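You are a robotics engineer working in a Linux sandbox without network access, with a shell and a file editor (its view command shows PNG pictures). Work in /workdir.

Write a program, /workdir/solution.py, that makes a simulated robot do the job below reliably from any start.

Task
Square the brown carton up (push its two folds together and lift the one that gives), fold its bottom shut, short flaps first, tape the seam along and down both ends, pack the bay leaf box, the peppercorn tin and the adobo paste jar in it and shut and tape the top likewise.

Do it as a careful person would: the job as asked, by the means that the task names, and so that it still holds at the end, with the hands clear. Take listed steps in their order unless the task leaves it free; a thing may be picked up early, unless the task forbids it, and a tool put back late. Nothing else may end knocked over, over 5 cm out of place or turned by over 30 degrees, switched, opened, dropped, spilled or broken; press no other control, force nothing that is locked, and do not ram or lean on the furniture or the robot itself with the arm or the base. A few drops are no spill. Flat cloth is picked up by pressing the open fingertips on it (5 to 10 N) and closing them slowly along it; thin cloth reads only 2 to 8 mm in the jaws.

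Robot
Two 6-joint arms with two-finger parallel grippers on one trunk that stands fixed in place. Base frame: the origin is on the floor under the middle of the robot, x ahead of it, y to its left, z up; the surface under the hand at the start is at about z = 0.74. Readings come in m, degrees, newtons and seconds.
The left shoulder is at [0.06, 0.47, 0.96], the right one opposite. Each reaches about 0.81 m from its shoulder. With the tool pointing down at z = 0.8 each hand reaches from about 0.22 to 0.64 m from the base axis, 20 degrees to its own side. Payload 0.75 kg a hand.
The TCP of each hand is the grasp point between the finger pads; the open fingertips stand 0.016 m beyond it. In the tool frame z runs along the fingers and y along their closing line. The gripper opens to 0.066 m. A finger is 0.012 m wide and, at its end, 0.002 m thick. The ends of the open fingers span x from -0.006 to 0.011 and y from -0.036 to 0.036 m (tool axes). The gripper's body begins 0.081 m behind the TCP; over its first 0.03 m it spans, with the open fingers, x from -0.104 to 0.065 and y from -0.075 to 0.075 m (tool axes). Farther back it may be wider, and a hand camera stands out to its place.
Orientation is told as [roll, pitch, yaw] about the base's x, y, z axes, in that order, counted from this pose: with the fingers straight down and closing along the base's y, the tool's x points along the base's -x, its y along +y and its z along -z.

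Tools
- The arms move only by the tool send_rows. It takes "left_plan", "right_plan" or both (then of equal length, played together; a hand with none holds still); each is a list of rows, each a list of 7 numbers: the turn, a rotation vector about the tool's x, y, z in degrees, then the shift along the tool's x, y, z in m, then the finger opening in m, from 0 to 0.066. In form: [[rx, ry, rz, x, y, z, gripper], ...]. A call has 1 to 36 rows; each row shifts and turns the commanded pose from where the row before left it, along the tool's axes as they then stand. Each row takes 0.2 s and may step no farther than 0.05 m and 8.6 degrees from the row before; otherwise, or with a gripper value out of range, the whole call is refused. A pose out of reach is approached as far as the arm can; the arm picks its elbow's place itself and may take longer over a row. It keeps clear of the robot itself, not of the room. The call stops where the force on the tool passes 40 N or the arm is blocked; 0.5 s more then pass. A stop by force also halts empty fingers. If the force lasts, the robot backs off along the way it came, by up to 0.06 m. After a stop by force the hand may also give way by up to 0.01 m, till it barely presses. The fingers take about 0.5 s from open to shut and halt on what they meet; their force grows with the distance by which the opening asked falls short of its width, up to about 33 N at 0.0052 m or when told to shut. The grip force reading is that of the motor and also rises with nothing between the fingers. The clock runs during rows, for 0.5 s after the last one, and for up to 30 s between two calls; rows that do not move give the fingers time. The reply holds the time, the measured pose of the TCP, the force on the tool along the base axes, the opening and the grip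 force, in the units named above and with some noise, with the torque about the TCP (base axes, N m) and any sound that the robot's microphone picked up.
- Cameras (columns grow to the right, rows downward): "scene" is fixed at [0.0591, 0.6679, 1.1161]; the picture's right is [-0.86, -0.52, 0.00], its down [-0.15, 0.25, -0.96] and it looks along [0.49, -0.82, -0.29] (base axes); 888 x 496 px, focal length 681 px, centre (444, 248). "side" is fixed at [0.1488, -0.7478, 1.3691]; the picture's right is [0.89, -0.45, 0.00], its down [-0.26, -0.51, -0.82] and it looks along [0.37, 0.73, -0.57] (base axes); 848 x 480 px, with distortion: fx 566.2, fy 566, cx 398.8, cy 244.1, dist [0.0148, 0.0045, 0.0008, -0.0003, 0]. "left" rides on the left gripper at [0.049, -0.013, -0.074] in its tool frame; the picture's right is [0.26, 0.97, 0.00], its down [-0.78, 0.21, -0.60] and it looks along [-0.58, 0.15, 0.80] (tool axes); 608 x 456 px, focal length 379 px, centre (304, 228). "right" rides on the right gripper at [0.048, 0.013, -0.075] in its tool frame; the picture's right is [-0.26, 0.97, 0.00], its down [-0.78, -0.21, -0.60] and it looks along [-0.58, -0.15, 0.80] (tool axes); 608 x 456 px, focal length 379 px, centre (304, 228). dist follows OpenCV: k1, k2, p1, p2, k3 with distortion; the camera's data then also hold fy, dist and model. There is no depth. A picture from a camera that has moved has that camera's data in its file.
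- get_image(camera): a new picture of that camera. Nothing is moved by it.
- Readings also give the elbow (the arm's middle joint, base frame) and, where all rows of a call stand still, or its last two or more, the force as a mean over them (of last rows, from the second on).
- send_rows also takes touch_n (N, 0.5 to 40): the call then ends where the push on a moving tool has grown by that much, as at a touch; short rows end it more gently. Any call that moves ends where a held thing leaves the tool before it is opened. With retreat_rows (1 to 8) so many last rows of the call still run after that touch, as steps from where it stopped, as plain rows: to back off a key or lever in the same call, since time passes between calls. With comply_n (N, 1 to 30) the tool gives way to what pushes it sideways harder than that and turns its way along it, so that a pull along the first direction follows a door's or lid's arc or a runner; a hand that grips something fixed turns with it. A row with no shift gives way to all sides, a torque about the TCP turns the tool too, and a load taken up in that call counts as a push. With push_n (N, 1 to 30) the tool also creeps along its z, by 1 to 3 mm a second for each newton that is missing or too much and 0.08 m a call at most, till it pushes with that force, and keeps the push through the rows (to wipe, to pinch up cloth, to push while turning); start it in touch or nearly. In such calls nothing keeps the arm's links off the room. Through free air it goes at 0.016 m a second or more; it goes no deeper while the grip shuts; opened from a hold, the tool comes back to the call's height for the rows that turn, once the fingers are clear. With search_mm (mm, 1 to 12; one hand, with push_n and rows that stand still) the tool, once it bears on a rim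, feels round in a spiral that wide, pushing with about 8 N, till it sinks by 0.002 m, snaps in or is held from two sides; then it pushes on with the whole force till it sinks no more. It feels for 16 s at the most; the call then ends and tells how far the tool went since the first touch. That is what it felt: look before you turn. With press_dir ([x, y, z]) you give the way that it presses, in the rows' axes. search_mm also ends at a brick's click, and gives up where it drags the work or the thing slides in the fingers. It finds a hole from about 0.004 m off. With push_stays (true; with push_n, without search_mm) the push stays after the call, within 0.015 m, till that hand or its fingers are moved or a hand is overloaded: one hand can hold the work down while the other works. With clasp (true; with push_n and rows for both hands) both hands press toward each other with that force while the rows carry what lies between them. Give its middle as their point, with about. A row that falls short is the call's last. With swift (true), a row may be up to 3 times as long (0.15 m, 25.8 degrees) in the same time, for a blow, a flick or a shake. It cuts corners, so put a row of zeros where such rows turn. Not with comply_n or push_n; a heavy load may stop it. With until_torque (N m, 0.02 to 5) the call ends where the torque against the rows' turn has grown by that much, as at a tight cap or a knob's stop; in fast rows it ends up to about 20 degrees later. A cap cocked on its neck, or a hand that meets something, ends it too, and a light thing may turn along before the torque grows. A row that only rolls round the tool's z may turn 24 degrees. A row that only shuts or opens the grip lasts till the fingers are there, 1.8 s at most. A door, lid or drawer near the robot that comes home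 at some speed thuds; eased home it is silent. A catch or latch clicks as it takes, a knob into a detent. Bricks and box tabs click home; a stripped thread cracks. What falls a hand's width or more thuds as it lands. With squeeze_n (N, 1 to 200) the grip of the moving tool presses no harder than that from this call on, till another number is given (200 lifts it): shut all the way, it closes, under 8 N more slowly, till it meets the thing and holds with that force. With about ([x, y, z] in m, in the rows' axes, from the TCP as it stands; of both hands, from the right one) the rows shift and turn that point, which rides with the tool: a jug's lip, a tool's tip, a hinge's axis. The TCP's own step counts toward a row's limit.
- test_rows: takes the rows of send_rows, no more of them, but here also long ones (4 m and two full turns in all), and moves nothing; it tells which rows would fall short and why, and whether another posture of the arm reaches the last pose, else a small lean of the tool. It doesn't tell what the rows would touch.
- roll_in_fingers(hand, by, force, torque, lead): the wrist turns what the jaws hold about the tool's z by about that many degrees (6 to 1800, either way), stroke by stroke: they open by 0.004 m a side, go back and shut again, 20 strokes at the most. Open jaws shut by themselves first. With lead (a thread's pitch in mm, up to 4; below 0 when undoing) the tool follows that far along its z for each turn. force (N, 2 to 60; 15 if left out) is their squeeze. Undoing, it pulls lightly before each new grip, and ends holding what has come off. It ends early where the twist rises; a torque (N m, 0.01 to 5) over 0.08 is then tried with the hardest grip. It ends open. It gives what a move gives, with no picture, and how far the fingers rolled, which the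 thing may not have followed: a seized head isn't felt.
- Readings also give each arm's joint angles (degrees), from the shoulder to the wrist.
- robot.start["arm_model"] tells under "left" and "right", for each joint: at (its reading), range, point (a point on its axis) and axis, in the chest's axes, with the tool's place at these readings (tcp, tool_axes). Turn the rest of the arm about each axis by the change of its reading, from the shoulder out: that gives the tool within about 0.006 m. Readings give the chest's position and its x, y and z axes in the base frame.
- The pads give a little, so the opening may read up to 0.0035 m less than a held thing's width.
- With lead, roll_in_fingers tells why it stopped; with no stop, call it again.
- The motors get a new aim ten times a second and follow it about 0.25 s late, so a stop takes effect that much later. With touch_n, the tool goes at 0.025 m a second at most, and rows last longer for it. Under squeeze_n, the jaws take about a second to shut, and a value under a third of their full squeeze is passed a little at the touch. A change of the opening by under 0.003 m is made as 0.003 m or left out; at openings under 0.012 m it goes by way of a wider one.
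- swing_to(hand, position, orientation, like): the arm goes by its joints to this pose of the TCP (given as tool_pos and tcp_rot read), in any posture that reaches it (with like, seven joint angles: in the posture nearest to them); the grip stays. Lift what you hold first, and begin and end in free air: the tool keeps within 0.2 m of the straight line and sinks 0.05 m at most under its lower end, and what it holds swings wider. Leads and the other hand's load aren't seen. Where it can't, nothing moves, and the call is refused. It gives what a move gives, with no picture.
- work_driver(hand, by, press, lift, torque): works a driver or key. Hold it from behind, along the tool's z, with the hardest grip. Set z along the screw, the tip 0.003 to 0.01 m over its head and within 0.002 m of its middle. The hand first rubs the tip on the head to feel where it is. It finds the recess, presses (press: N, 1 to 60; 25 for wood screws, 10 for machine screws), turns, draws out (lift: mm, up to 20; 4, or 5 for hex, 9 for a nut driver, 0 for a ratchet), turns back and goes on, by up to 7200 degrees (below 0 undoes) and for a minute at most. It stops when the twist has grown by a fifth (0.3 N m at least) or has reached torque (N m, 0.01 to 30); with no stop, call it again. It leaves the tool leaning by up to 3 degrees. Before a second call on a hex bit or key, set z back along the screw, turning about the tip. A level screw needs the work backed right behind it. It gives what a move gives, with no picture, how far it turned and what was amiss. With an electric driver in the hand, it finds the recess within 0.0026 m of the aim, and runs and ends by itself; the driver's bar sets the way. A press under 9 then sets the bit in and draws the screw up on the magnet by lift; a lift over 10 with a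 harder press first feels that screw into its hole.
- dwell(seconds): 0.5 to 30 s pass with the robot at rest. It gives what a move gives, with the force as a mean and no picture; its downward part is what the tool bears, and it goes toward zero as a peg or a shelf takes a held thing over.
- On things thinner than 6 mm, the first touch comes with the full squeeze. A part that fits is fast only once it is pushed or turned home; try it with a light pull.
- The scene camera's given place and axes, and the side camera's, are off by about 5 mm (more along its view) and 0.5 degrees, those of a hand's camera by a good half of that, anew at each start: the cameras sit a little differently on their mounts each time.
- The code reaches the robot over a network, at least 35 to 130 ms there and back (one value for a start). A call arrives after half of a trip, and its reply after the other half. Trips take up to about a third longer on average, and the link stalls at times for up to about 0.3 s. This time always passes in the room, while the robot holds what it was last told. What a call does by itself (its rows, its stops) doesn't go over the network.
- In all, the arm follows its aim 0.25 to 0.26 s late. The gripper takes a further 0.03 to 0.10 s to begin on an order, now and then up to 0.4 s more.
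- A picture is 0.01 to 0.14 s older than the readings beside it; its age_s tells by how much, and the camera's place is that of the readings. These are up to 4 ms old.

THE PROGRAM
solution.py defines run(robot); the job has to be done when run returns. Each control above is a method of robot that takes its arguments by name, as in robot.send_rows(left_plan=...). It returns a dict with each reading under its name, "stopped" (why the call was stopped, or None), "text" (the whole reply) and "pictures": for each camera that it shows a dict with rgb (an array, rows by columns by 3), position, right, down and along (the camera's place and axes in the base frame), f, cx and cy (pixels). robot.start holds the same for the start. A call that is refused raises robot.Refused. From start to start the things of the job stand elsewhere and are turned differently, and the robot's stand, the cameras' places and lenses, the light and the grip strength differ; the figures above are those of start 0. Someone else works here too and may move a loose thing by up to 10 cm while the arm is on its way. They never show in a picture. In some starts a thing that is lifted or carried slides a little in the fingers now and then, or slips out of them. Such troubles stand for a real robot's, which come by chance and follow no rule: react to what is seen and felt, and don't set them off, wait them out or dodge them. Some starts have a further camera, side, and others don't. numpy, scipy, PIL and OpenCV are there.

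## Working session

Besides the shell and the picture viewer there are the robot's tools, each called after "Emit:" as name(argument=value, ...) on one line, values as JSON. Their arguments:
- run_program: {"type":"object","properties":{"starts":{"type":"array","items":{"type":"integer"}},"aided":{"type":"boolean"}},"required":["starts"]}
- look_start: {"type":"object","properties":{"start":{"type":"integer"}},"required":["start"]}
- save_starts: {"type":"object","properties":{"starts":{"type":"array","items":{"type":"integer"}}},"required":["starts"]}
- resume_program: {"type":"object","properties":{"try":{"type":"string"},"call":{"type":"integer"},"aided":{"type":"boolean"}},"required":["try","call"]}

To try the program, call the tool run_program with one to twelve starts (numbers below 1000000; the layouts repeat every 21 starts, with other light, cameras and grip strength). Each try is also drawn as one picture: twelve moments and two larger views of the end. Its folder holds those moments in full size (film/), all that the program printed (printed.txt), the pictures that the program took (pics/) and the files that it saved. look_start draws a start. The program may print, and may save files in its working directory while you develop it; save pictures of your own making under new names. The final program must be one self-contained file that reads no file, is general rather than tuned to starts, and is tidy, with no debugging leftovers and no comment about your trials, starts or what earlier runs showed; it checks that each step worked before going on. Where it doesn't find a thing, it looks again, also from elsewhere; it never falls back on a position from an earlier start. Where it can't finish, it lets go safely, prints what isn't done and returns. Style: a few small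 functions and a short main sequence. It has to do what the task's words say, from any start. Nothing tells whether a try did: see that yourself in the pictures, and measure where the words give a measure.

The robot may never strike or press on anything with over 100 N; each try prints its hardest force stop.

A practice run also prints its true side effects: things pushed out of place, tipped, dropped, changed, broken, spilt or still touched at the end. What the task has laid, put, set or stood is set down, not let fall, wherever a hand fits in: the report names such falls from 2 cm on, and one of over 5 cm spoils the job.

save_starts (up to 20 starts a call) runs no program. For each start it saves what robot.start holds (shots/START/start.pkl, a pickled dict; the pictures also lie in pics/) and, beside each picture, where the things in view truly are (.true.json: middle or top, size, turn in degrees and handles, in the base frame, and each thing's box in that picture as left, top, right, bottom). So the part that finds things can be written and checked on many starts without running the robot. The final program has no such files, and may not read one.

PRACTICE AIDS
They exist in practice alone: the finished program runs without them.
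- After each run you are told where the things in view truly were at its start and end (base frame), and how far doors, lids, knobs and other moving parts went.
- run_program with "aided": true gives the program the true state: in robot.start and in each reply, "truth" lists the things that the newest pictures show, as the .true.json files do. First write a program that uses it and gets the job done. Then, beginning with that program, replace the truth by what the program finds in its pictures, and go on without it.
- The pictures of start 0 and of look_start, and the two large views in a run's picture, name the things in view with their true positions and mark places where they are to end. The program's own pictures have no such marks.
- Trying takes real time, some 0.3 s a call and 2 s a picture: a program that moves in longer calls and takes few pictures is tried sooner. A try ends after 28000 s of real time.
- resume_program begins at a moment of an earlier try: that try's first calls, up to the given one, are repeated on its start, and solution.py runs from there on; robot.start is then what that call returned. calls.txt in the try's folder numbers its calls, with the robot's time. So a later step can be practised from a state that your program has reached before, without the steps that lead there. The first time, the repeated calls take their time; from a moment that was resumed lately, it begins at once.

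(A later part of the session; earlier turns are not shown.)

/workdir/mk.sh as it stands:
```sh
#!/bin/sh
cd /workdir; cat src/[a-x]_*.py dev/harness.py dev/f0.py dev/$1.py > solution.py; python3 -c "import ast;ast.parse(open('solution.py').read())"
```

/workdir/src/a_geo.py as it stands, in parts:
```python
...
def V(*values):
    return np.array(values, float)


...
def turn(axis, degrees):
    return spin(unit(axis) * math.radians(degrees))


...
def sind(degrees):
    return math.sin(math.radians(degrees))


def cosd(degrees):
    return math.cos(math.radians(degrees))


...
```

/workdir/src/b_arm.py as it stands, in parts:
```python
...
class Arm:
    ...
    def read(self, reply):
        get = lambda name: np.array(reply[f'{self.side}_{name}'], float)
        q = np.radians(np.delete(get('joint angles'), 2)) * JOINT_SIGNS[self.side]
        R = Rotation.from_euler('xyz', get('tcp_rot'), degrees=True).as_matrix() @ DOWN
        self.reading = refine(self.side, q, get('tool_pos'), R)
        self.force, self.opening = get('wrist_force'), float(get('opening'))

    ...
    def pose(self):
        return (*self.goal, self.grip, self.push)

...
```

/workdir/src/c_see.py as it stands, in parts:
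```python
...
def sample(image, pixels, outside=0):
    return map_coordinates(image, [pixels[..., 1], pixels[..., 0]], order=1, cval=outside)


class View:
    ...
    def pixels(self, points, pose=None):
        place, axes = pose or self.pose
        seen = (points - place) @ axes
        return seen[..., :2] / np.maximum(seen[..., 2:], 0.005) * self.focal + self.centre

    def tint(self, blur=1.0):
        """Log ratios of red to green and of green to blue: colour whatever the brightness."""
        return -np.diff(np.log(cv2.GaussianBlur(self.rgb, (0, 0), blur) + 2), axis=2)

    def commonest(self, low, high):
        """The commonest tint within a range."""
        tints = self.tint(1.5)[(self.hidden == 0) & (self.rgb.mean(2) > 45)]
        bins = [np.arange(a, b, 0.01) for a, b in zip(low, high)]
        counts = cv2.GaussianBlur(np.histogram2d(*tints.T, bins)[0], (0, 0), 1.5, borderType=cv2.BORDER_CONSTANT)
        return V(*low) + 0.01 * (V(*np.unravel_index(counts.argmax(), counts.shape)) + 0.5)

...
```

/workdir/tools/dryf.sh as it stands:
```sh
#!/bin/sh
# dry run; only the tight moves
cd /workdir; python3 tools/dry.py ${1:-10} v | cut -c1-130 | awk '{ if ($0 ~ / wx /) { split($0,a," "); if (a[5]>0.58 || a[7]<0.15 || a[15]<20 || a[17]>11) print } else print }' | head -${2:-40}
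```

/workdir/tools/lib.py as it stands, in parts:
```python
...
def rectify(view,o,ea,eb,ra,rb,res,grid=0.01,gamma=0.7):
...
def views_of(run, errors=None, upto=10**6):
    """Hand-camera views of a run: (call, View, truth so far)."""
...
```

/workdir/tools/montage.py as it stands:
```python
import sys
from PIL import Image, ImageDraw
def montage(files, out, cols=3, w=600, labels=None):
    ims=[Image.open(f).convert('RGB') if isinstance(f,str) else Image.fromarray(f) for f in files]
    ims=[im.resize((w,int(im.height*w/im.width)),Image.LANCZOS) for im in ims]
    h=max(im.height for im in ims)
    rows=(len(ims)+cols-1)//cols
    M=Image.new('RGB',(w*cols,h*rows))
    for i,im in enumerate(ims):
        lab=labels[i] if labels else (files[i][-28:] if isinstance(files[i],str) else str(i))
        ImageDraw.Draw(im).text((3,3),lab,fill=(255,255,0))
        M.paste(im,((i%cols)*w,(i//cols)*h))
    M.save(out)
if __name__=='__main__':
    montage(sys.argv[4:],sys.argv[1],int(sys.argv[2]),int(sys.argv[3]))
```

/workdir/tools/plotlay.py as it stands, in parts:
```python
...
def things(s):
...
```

```bash
cd /workdir && python3 tools/plotlay.py; python3 - <<'E'
exec(open('/workdir/tools/plotlay.py').read().split("if __name__")[0])
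for s in (10,3):
    T,c,yaw=things(s)
    for n,t in T.items():
        if not n.endswith(('flap','wall')): print(s,n,{k:v for k,v in t.items() if k not in('name','box','boxes')})
E
```

```text
0 [] ['leaflet', 'red tape gun']
1 [] ['pink tray', 'leaflet', 'red tape gun']
2 [] ['leaflet', 'red tape gun']
3 [] ['leaflet', 'red tape gun']
4 [] ['leaflet', 'red tape gun']
5 [] []
6 [] []
7 [] ['leaflet', 'red tape gun']
8 [] []
9 [] ['leaflet', 'red tape gun']
10 [] []
11 [] ['leaflet', 'red tape gun']
12 [] ['pink tray', 'leaflet', 'red tape gun']
13 [] ['pink tray', 'leaflet', 'red tape gun']
14 [] ['leaflet']
15 [] ['leaflet', 'red tape gun']
16 [] []
17 [] []
18 [] []
19 [] ['pink tray']
20 [] []
10 brown carton {'centre': [0.423, -0.038, 0.742], 'size': [0.22, 0.101, 0.004], 'yaw': -91.0, 'tilt': 0, 'foot_top_z': [0.74, 0.743]}
10 bay leaf box {'centre': [0.579, 0.196, 0.762], 'size': [0.09, 0.05, 0.036], 'yaw': -166.0, 'tilt': 0, 'foot_top_z': [0.744, 0.78]}
10 inside {'top': [0.379, -0.037, 0.818], 'size': [0.208, 0.138], 'yaw': -91.0}
10 peppercorn tin {'centre': [0.565, 0.275, 0.764], 'size': [0.053, 0.053, 0.041], 'yaw': -170.0, 'tilt': 0, 'foot_top_z': [0.744, 0.785]}
10 adobo paste jar {'centre': [0.55, 0.353, 0.764], 'size': [0.053, 0.053, 0.041], 'yaw': -170.0, 'tilt': 0, 'foot_top_z': [0.744, 0.785]}
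10 pink tray {'centre': [0.565, 0.275, 0.747], 'size': [0.17, 0.26, 0.014], 'yaw': -170.0, 'tilt': 0, 'foot_top_z': [0.74, 0.754]}
10 red tape gun {'centre': [0.456, -0.462, 0.769], 'size': [0.307, 0.125, 0.058], 'yaw': -9.0, 'tilt': 0, 'foot_top_z': [0.74, 0.798], 'handles': [[0.361, -0.464, 0.769]]}
10 leaflet {'centre': [0.744, -0.195, 0.873], 'size': [0.42, 0.193, 0.265], 'yaw': -92.0, 'tilt': 0, 'foot_top_z': [0.74, 1.005]}
3 brown carton {'centre': [0.424, -0.28, 0.742], 'size': [0.22, 0.101, 0.004], 'yaw': -86.0, 'tilt': 0, 'foot_top_z': [0.74, 0.743]}
3 bay leaf box {'centre': [0.567, 0.053, 0.762], 'size': [0.09, 0.05, 0.036], 'yaw': -121.0, 'tilt': 0, 'foot_top_z': [0.744, 0.78]}
3 inside {'top': [0.38, -0.282, 0.818], 'size': [0.208, 0.138], 'yaw': -86.0}
3 peppercorn tin {'centre': [0.501, 0.099, 0.764], 'size': [0.053, 0.053, 0.041], 'yaw': -125.0, 'tilt': 0, 'foot_top_z': [0.744, 0.785]}
3 adobo paste jar {'centre': [0.435, 0.144, 0.764], 'size': [0.053, 0.053, 0.041], 'yaw': -125.0, 'tilt': 0, 'foot_top_z': [0.744, 0.785]}
3 pink tray {'centre': [0.501, 0.099, 0.747], 'size': [0.17, 0.26, 0.014], 'yaw': -125.0, 'tilt': 0, 'foot_top_z': [0.74, 0.754]}
```

View /workdir/view/a.png

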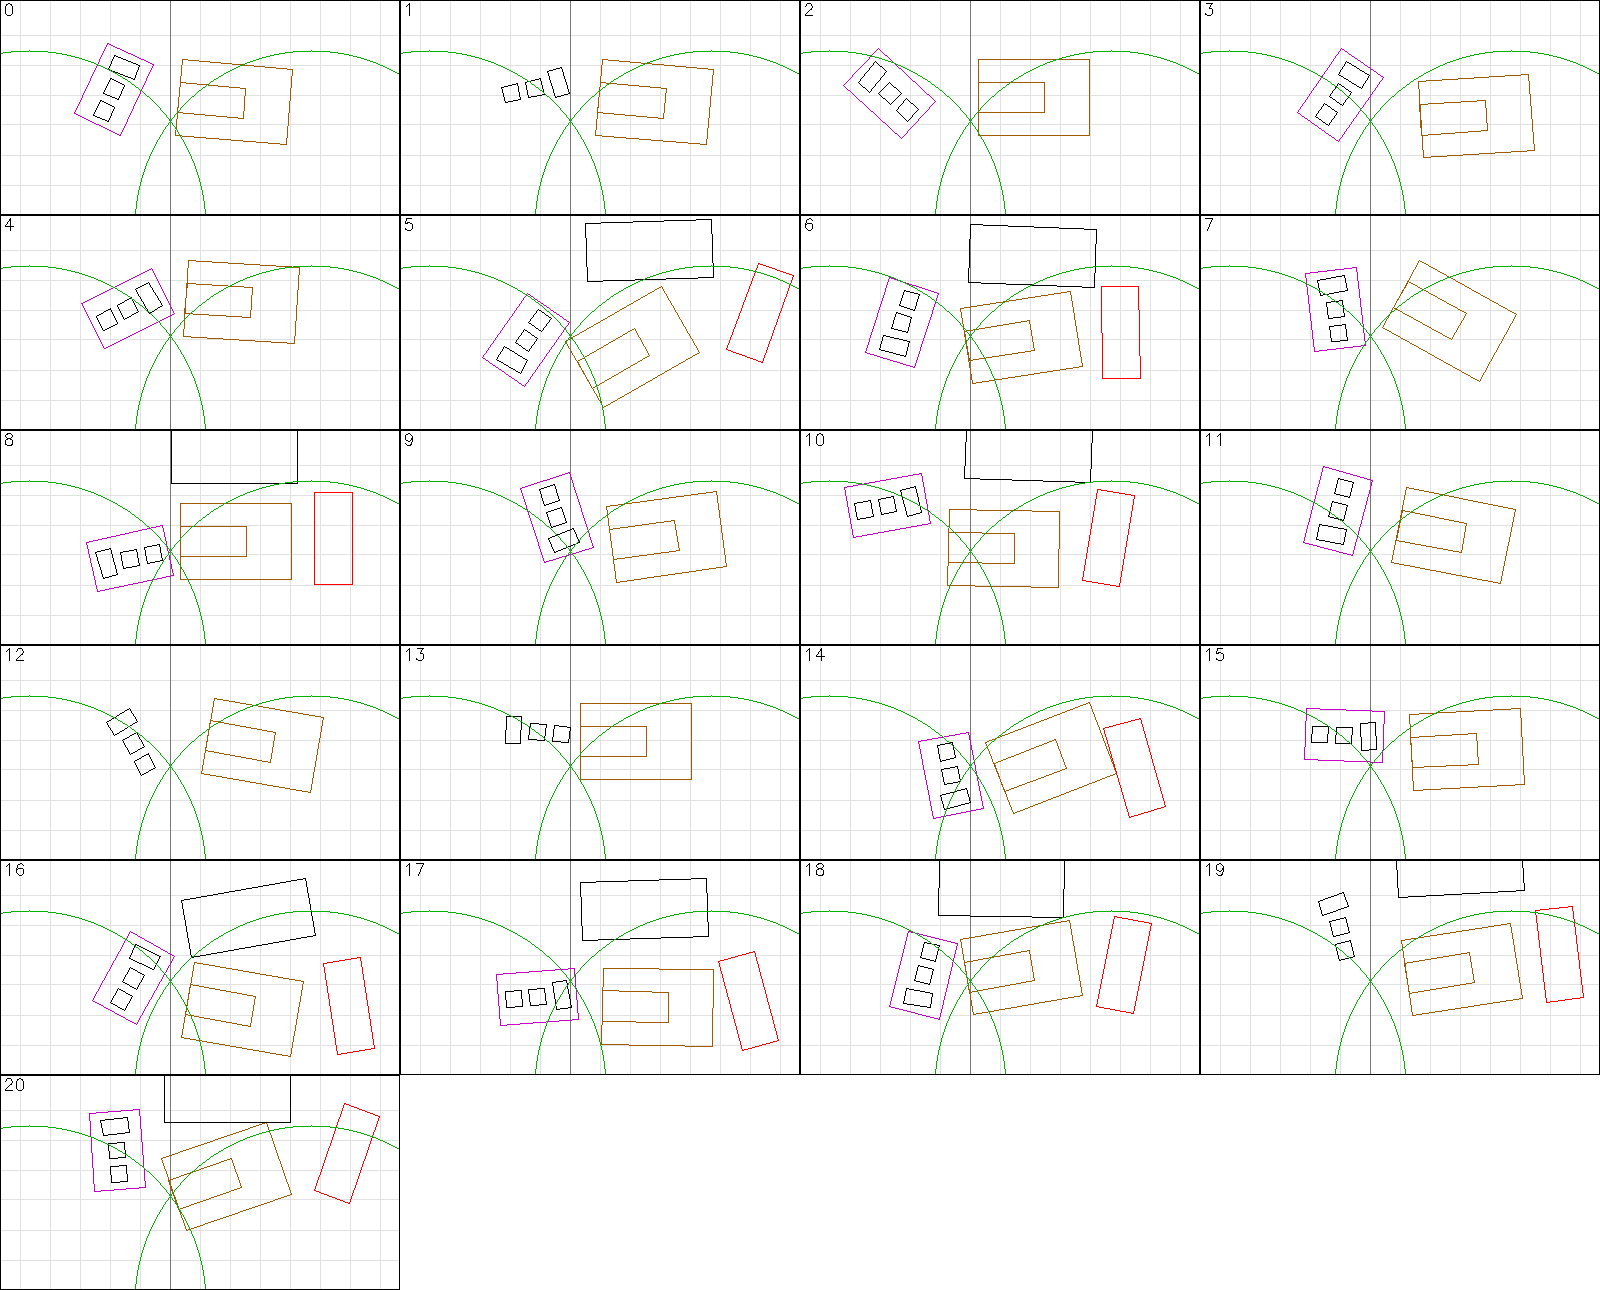

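```bash
cd /workdir && sed -i "1s/.*/RESUME = ('063_start10', 'upright'); STOP = 't_down'/" dev/e20.py && ./mk.sh e20 && tools/dryf.sh 10 60; tail -12 runs/063_start10/log.txt | cut -c1-200
```

```text
431 318 l span 0.516 wx 0.30 wz 0.91 73>98 -0>39 71>-50 16>-24 min|j5| 2 jump 8
439 318 l span 0.531 wx 0.27 wz 0.95 68>73 70>0 -50>71 -53>15 min|j5| 2 jump 6
442 318 l span 0.514 wx 0.21 wz 0.91 73>99 0>-18 71>-46 15>11 min|j5| 2 jump 11
450 318 l span 0.531 wx 0.27 wz 0.95 69>73 66>0 -47>71 -51>15 min|j5| 2 jump 6
453 318 l span 0.512 wx 0.19 wz 0.91 73>107 0>-20 71>-50 15>11 min|j5| 2 jump 9
461 318 l span 0.520 wx 0.27 wz 0.95 100>73 41>0 -49>71 -26>15 min|j5| 2 jump 8
10 CHECKPOINT t_down2 502 285.7
[311] seen t=538 l:e2/1/0 F1/-2/-4 o66 r:e4/-1/0 F1/0/-4 o66 w 89.4 b 90/90/90/90 t 0/-0/1/1 405/-182/895 81/180
      box [ 0.407  -0.1772] -97.9 off [-2. -3.] 0.1
CHECKPOINT side 312
    call 316 stopped in row 1 (right hand): the arm was blocked (hand on something outside); the commanded pose is now the measured one
[316] beside t=546 l:e-0/-1/-1 F7/-4/-2 o0 r:e0/0/0 F-1/0/1 o54 w 89.4 b 90/90/90/90 t 0/-0/1/1 405/-182/895 81/180
[318] clasp t=548 l:e-4/-4/4 F1/8/1 o0 r:e9/-5/10 F0/-12/11 o54 w 89.4 b 90/90/90/90 t 0/-0/1/1 404/-183/895 81/180
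[319] turned t=555 l:e-1/1/1 F13/-2/-7 o0 r:e2/1/4 F7/-9/-6 o54 w 89.4 b 90/90/90/90 t 5/-0/1/1 321/-164/932 78/123
[320] down t=558 l:e4/1/8 F-5/14/6 o0 r:e4/2/6 F-7/-7/8 o54 w 89.5 b 90/90/90/90 t 5/-0/1/1 341/-169/799 82/90
[323] free t=563 l:e-4/2/4 F8/-7/-6 o0 r:e1/-1/4 F7/-1/-6 o54 w 89.4 b 90/90/90/90 t 1/-0/1/1 341/-172/792 83/90
[326] seen t=566 l:e-1/2/4 F2/-5/-2 o66 r:e-1/-2/3 F-0/-0/-4 o66 w 89.4 b 90/90/90/90 t 1/-0/1/1 341/-172/792 83/90
      box [ 0.4195 -0.1766] -96.1 off [-5.  9.] 1.9
CHECKPOINT upright 327
```

Emit:
resume_program(try="063_start10", call=327, aided=true)

```text
start 10: the program ran to its end; ended at 791 s after 145 calls; force stops 0; side effects: none; picture: runs/064_start10/film.png
truly, at the start (base frame, m): brown carton middle [0.423, -0.038, 0.742], turned -91.0 degrees; bay leaf box middle [0.579, 0.196, 0.762], turned -166.0 degrees; brown carton inside top [0.379, -0.037, 0.818], turned -91.0 degrees; peppercorn tin middle [0.565, 0.275, 0.764], turned -170.0 degrees; adobo paste jar middle [0.55, 0.353, 0.764], turned -170.0 degrees; pink tray middle [0.565, 0.275, 0.747], turned -170.0 degrees; brown carton left bottom flap middle [0.339, -0.001, 0.748], turned to 0.0 degrees (shut 90.0, open 0.0); brown carton front bottom flap middle [0.335, -0.036, 0.742], turned to 0.0 degrees (shut 90.0, open 0.0); brown carton left wall middle [0.424, -0.003, 0.748], turned to 2.0 degrees (shut 90.0, open 0.0); brown carton back bottom flap middle [0.332, -0.186, 0.751], turned to 0.0 degrees (shut 90.0, open 0.0); brown carton right bottom flap middle [0.335, -0.221, 0.744], turned to -0.0 degrees (shut 90.0, open 0.0); brown carton back wall middle [0.421, -0.188, 0.751], turned to 178.0 degrees (shut 90.0,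 open 0.0); brown carton left top flap middle [0.509, -0.004, 0.748], turned to 0.0 degrees (shut 90.0, open 0.0); brown carton right wall middle [0.42, -0.223, 0.744], turned to 2.0 degrees (shut 90.0, open 0.0); brown carton front top flap middle [0.512, -0.039, 0.742], turned to 0.0 degrees (shut 90.0, open 0.0); brown carton back top flap middle [0.51, -0.189, 0.751], turned to 0.0 degrees (shut 90.0, open 0.0)
truly, at the end (base frame, m): brown carton middle [0.347, -0.172, 0.792], turned 80.0 degrees; bay leaf box middle [0.579, 0.196, 0.762], turned -166.0 degrees; peppercorn tin middle [0.565, 0.275, 0.764], turned -170.0 degrees; adobo paste jar middle [0.55, 0.353, 0.764], turned -170.0 degrees; brown carton right top flap middle [0.436, -0.113, 0.839], turned to 90.0 degrees (shut 90.0, open 0.0); brown carton left top flap middle [0.409, -0.257, 0.839], turned to 90.0 degrees (shut 90.0, open 0.0); brown carton front top flap middle [0.384, -0.179, 0.843], turned to 90.3 degrees (shut 90.0, open 0.0); brown carton left wall middle [0.402, -0.295, 0.792], turned to 89.5 degrees (shut 90.0, open 0.0); brown carton right wall middle [0.443, -0.075, 0.792], turned to 89.5 degrees (shut 90.0, open 0.0); red tape gun middle [0.456, -0.465, 0.769], turned -9.0 degrees; brown carton back top flap middle [0.46, -0.191, 0.843], turned to 90.3 degrees (shut 90.0, open 0.0); brown carton right bottom flap middle [0.436, -0.113, 0.745], turned to 89.7 degrees (shut 90.0, open 0.0); brown carton left bottom flap middle [0.409, -0.257, 0.745], turned to 89.7 degrees (shut 90.0, open 0.0); brown carton front bottom flap middle [0.384, -0.179, 0.742], turned to 90.0 degrees (shut 90.0, open 0.0); brown carton back wall middle [0.498, -0.198, 0.792], turned to 90.5 degrees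 (shut 90.0, open 0.0); brown carton back bottom flap middle [0.46, -0.191, 0.742], turned to 90.0 degrees (shut 90.0, open 0.0)
truly, parts that move: brown carton left bottom flap turns from 90 (shut) to 0 (open) degrees: 0 at the start, 0 to 90 on the way, 89.7 at the end; brown carton front bottom flap turns from 90 (shut) to 0 (open) degrees: 0 at the start, 0 to 90.3 on the way, 90 at the end; brown carton left wall turns from 90 (shut) to 0 (open) degrees: 2 at the start, 2 to 89.5 on the way, 89.5 at the end; brown carton back bottom flap turns from 90 (shut) to 0 (open) degrees: 0 at the start, 0 to 90.3 on the way, 90 at the end; brown carton right bottom flap turns from 90 (shut) to 0 (open) degrees: -0 at the start, -0 to 90 on the way, 89.7 at the end; brown carton back wall turns from 90 (shut) to 0 (open) degrees: 178 at the start, 90.5 to 178 on the way, 90.5 at the end; brown carton left top flap turns from 90 (shut) to 0 (open) degrees: 0 at the start, 0 to 112.5 on the way, 90 at the end; brown carton right wall turns from 90 (shut) to 0 (open) degrees: 2 at the start, 2 to 89.5 on the way, 89.5 at the end
```

```bash
cd /workdir && ./lg 064 170 | grep -v -e wedge -e follow | head -60; python3 tools/montage.py view/a.png 2 600 $(ls runs/064_start10/pics/*.png | tail -6)
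```

```text
runs/064_start10
[332] ready t=574 l:e-1/0/-1 F6/-5/-6 r:e-1/-0/1 F1/0/-5 o30 w 89.4 b 90/90/90/90 t 1/-0/1/1 342/-171/792 82/90
[333] short t=578 l:e3/2/-2 F-9/14/4 r:e1/-1/-0 F-8/-7/4 o30 w 89.4 b 90/90/90/90 t 30/25/1/1 341/-171/792 82/90
[334] short t=582 l:e1/-1/3 F-0/2/7 r:e2/3/-0 F3/3/7 o30 w 89.4 b 90/90/90/90 t 77/78/1/1 341/-171/792 82/90
[336] left off t=586 l:e0/-1/3 F10/-6/-4 r:e2/2/-1 F3/2/6 o30 w 89.4 b 90/90/90/90 t 78/38/1/1 341/-172/792 82/90
[338] deep t=594 l:e-1/-1/4 F7/-4/-4 r:e0/-1/-5 F0/1/5 o30 w 89.4 b 90/90/90/90 t 112/38/1/1 339/-177/792 81/90
[340] back t=598 l:e-2/-1/4 F6/-5/-3 r:e1/-0/-0 F1/1/-6 o30 w 89.4 b 90/90/90/90 t 66/38/1/1 338/-178/792 81/90
[343] deep t=612 l:e-2/-1/6 F3/-2/-2 r:e4/-3/-4 F2/-0/6 o30 w 89.4 b 90/90/90/90 t 66/116/1/1 340/-174/792 81/90
[345] back t=615 l:e-2/-1/6 F4/-3/-2 r:e0/-0/-1 F-0/0/-5 o30 w 89.4 b 90/90/90/90 t 66/68/1/1 340/-174/792 81/90
[348] seen t=619 l:e-3/-1/4 F4/-6/-2 o66 r:e-1/2/2 F8/-0/3 o66 w 89.4 b 90/90/90/90 t 66/68/1/1 340/-174/792 81/90
      box [ 0.4181 -0.1806] -97.9 off [ 4. -1.] -1.8
CHECKPOINT t_short 349
[354] open t=628 l:e0/-1/1 F-2/9/2 r:e-1/-0/0 F-10/-7/-1 o66 w 89.4 b 90/90/90/90 t 66/68/1/1 340/-174/792 81/90
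[395] out t=669 l:e-0/-1/1 F3/-13/-4 r:e-0/-2/1 F0/1/-6 o30 w 89.4 b 90/90/90/90 t 87/86/45/1 339/-175/792 81/90
CHECKPOINT t_near 395
[423] left ready t=702 l:e2/-0/0 F-5/9/2 o66 r:e-6/3/-3 F-9/-4/12 w 89.4 b 90/90/90/90 t 90/90/45/90 346/-172/792 80/90
[425] held t=708 l:e3/0/-3 F-8/9/23 o66 r:e-5/3/-3 F-8/-3/12 w 89.4 b 90/90/90/90 t 90/90/90/90 346/-172/792 80/90
[426] out t=711 l:e3/-0/-3 F-8/10/23 o66 r:e-1/-1/-1 F1/1/-5 w 89.4 b 90/90/90/90 t 90/90/90/89 346/-172/792 80/90
[428] seen t=717 l:e3/-0/-3 F-6/9/24 o66 r:e-2/2/1 F8/-1/2 o66 w 89.4 b 90/90/90/90 t 90/90/90/89 346/-172/792 80/90
      box [ 0.4241 -0.1805] -99.5 off [-3.  7.] -1.1
CHECKPOINT t_held 429
      gun [0.454, -0.467, 0.769] -9.0 0
[437] shut t=729 l:e3/-0/-3 F-4/8/25 o66 r:e-0/-1/-2 F0/0/5 o22 w 89.4 b 90/90/90/90 t 90/90/90/89 346/-172/792 80/90 | gun [0.454, -0.467, 0.769] -9.0 0 in hand -43/12/-
CHECKPOINT t_gun 441
[442] nose down t=740 l:e3/-0/-3 F-4/7/25 o66 r:e-0/-1/0 F7/4/-0 o22 w 89.5 b 90/90/90/90 t 90/90/90/89 346/-172/792 80/90 | gun [0.378, -0.428, 1.022] -110.0 90 in hand 
    call 448 heard: rip
[448] wall 0.122 [ 0.1175  0.0016 -0.0287] t=747 l:e4/-0/-3 F-4/7/25 o66 r:e-0/2/5 F-6/-12/-5 o22 w 89.5 b 90/90/90/90 t 90/90/90/89 346/-172/792 80/90 | gun [0.391, -0.3
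    call 449 heard: rip
[449] up t=749 l:e4/-0/-3 F-3/7/24 o66 r:e-2/4/3 F1/-4/-12 o22 w 89.5 b 90/90/90/90 t 90/90/90/89 346/-172/792 80/90 | gun [0.389, -0.347, 0.977] -92.0 91 in hand -43/24/
    call 455 heard: rip
[455] top [0.0941 0.0005 0.0199] t=756 l:e3/-0/-3 F-1/4/24 o66 r:e0/-0/-0 F-2/-0/6 o22 w 89.5 b 90/90/90/90 t 90/90/90/90 346/-172/792 80/90 | gun [0.397, -0.322, 1.001] 
    call 456 heard: rip, rip, rip
[456] rolled t=760 l:e3/-1/-3 F-2/4/24 o66 r:e2/-2/0 F-5/-9/2 o22 w 89.5 b 90/90/90/90 t 90/90/90/90 346/-172/792 80/90 | gun [0.418, -0.212, 1.001] -102.0 90 in hand -44
    call 457 heard: snap
[457] off t=765 l:e3/-1/-3 F-2/4/24 o66 r:e0/1/1 F6/5/-0 o22 w 89.5 b 90/90/90/90 t 90/90/90/90 346/-172/792 80/90 | gun [0.379, -0.426, 1.052] -104.0 90 in hand -44/22/3
CHECKPOINT t_tape 458
[466] laid t=782 l:e-1/2/1 F5/-5/-3 o66 r:e-0/1/-0 F2/-1/7 o22 w 89.5 b 90/90/90/90 t 90/90/90/90 347/-172/792 80/90 | gun [0.456, -0.465, 0.769] -9.0 0 in hand -45/12/-0
[471] seen t=790 l:e-1/-2/2 F3/-3/-4 o66 r:e-1/-0/-3 F9/-0/2 o66 w 89.5 b 90/90/90/90 t 90/90/90/90 347/-172/792 80/90
      box [ 0.4246 -0.1805] -99.8 off [-0.  0.] -0.3
CHECKPOINT t_down 472
```

View /workdir/view/a.png

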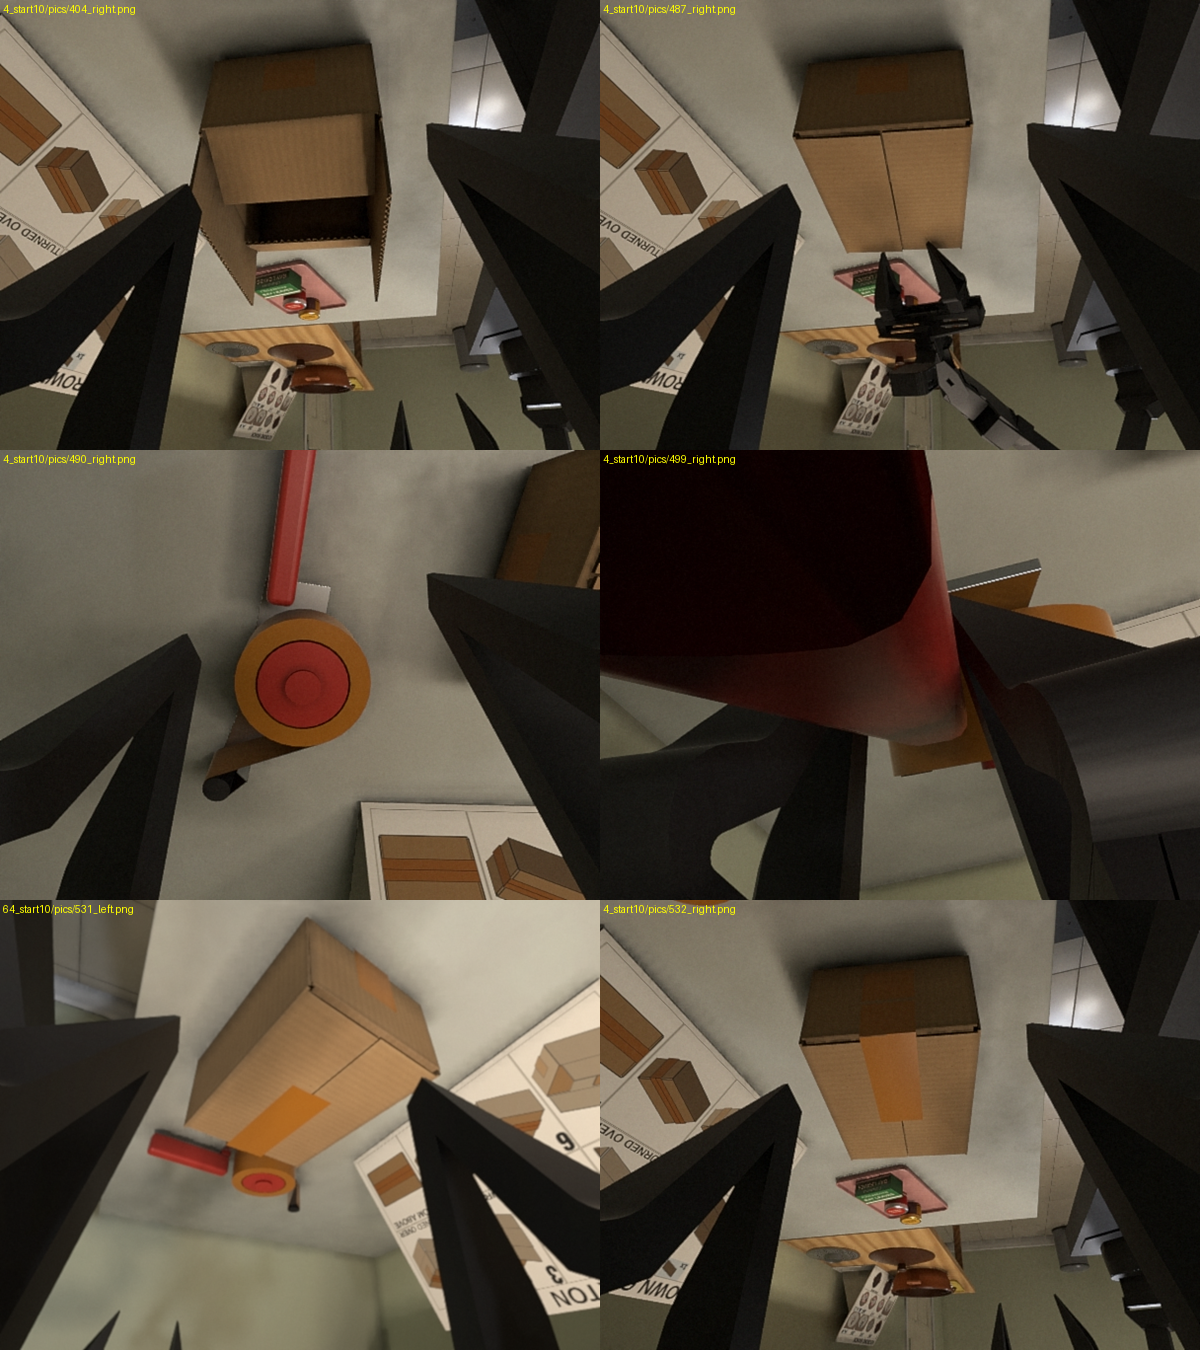

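```bash
cd /workdir && cat > /tmp/a.py <<'E'
exec(open('/workdir/tools/plotlay.py').read().split("if __name__")[0])
ims=[]
for s in (10,5,16,18,8,20):
    T,c,yaw=things(s%21)
    vs=views_of(f'008_start{s}',upto=29)
    t=T['pink tray']; o=V(*t['centre'][:2],0.782); B=turn(Z,t['yaw'])
    best=min((v for _,v,_ in vs),key=lambda v: np.linalg.norm(v.pose[0][:2]-o[:2])+ 5*(sample(v.hidden,v.pixels(o+np.array([[0,a,0] for a in(-.1,0,.1)])@B.T),1)>0).mean())
    ims.append(rectify(best,o,B[:,1],-B[:,0],(-.16,.16),(-.11,.11),0.0008,grid=0))
vs=views_of('064_start10'); 
for c,v,T in vs:
    if c in (431,432):
        t=T['red tape gun']; B=turn(Z,t['yaw']+.8); o=turn(Z,0.8)@(V(*t['centre'])-V(.423,-.038,0))+V(.423,-.0335,0)
        for z in (0.012,0.028): ims.append(rectify(v,o+Z*z,B[:,0],B[:,1],(-.16,.16),(-.11,.11),0.0008))
montage(ims,'/workdir/view/a.png',3,480)
print([c for c,_,_ in vs])
E
python3 /tmp/a.py
```

```text
[347, 348, 428, 431, 440, 470, 471]
```

View /workdir/view/a.png

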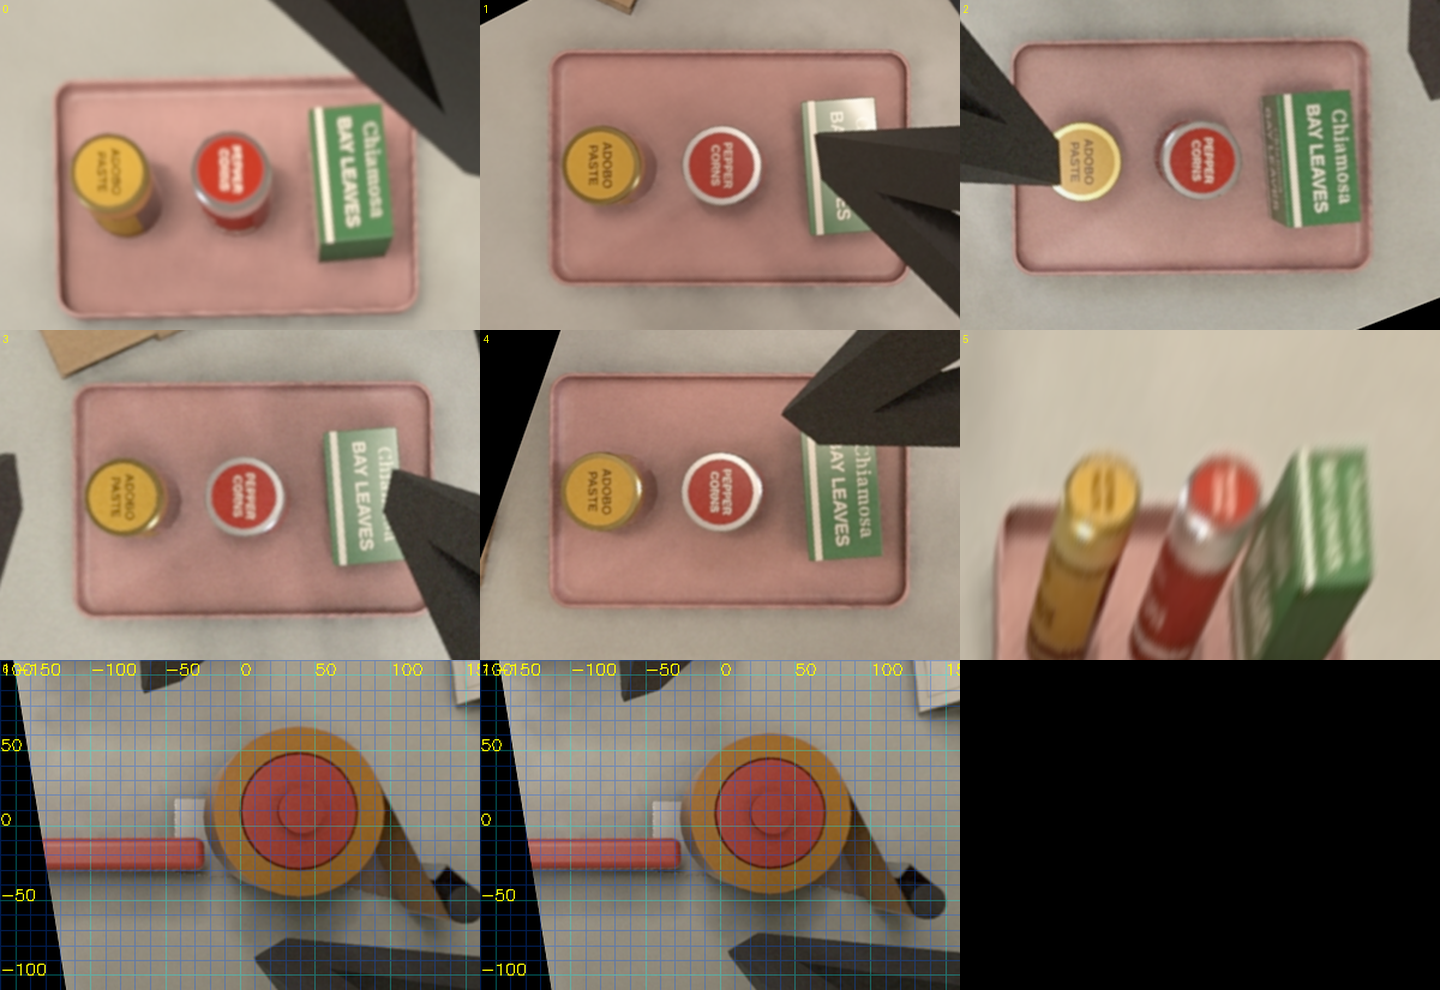

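```bash
cd /workdir && cat > /tmp/a.py <<'E'
exec(open('/workdir/tools/plotlay.py').read().split("if __name__")[0])
import collections
S=collections.defaultdict(list)
for s in (10,5,31,16,18,26,6,27,8,20,52,48):
    T,c,yaw=things(s%21)
    vs=views_of(f'008_start{s}',upto=29)
    grey={h:np.median([v.commonest((-0.12,-0.05),(0.2,0.3)) for _,v,_ in vs if v.arm.side==h],0) for h in('left','right')}
    def pts(n,P): t=T[n]; return V(*t['centre'][:2],0)+np.array(P)@turn(Z,t['yaw']).T
    g=np.linspace(-1,1,5); ring=lambda r,z,c=(0,0):[(c[0]+r*cosd(a),c[1]+r*sind(a),z) for a in range(0,360,30)]
    P={'bay':pts('bay leaf box',[(a*.035,b*.015,.78) for a in g for b in g]),'tin':pts('peppercorn tin',ring(.014,.785)),'jar':pts('adobo paste jar',ring(.014,.785)),
       'tray':pts('pink tray',[(a*.07,b*.11,.745) for a in(-1,1) for b in g]),'hub':pts('red tape gun',ring(.022,.795,(.036,.01))),'roll':pts('red tape gun',ring(.046,.793,(.036,.01))),
       'card':c+np.array([(.075+a*.15,b*.1,.01) for a in g for b in g])@turn(Z,yaw).T}
    for _,v,_ in vs:
        t=v.tint()-grey[v.arm.side]
        for n,p in P.items():
            px=v.pixels(p); ok=sample(v.hidden,px,1)==0
            if ok.mean()<.6 or np.linalg.norm(p[0]-v.pose[0])>.6: continue
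            a,b=sample(t[...,0],px[ok]),sample(t[...,1],px[ok]); S[n].append((np.degrees(np.arctan2(np.median(b),np.median(a))),np.median(np.hypot(a,b)),np.median(sample(v.rgb.max(2),px[ok]))))
for n,a in S.items(): print(n,len(a),'hue',np.percentile(np.array(a)[:,0],[0,5,50,95,100]).round(),'sat',np.percentile(np.array(a)[:,1],[0,5,50,95,100]).round(2),'val',np.percentile(np.array(a)[:,2],[0,50,100]).round())
vs=views_of('064_start10'); ims=[]
for c,v,T in vs:
    if c in(347,348,470):
        t=v.tint()-v.commonest((-0.12,-0.05),(0.2,0.3)); hue=np.degrees(np.arctan2(t[...,1],t[...,0])); sat=np.hypot(t[...,0],t[...,1])
        ims.append(cv2.cvtColor(np.dstack([(hue%360/2),np.clip(sat*500,0,255),np.clip(v.rgb.max(2)*5,0,255)*(1-.5*v.hidden)]).astype(np.uint8),cv2.COLOR_HSV2RGB))
        ims.append(cv2.cvtColor(np.clip(sat*300,0,255).astype(np.uint8),cv2.COLOR_GRAY2RGB))
montage(ims[::2]+ims[1::2],'/workdir/view/a.png',3,480)
E
python3 /tmp/a.py
```

```text
card 126 hue [50. 50. 52. 53. 53.] sat [0.34 0.36 0.37 0.38 0.39] val [ 98. 125. 170.]
hub 20 hue [ 4.  4.  7. 10. 11.] sat [0.95 0.97 1.03 1.28 1.29] val [ 88. 126. 159.]
bay 10 hue [135. 136. 138. 139. 139.] sat [0.09 0.16 0.34 0.66 0.67] val [ 92. 113. 181.]
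tin 13 hue [ 5.  5.  7. 10. 10.] sat [0.51 0.54 0.98 1.34 1.36] val [133. 146. 188.]
jar 17 hue [71. 73. 75. 76. 76.] sat [0.81 0.94 1.1  1.17 1.2 ] val [152. 183. 211.]
tray 13 hue [-4. -3. -1.  2.  3.] sat [0.3  0.31 0.34 0.35 0.35] val [143. 157. 187.]
roll 16 hue [56. 57. 61. 67. 69.] sat [0.75 0.78 0.92 1.18 1.27] val [ 97. 120. 151.]
```

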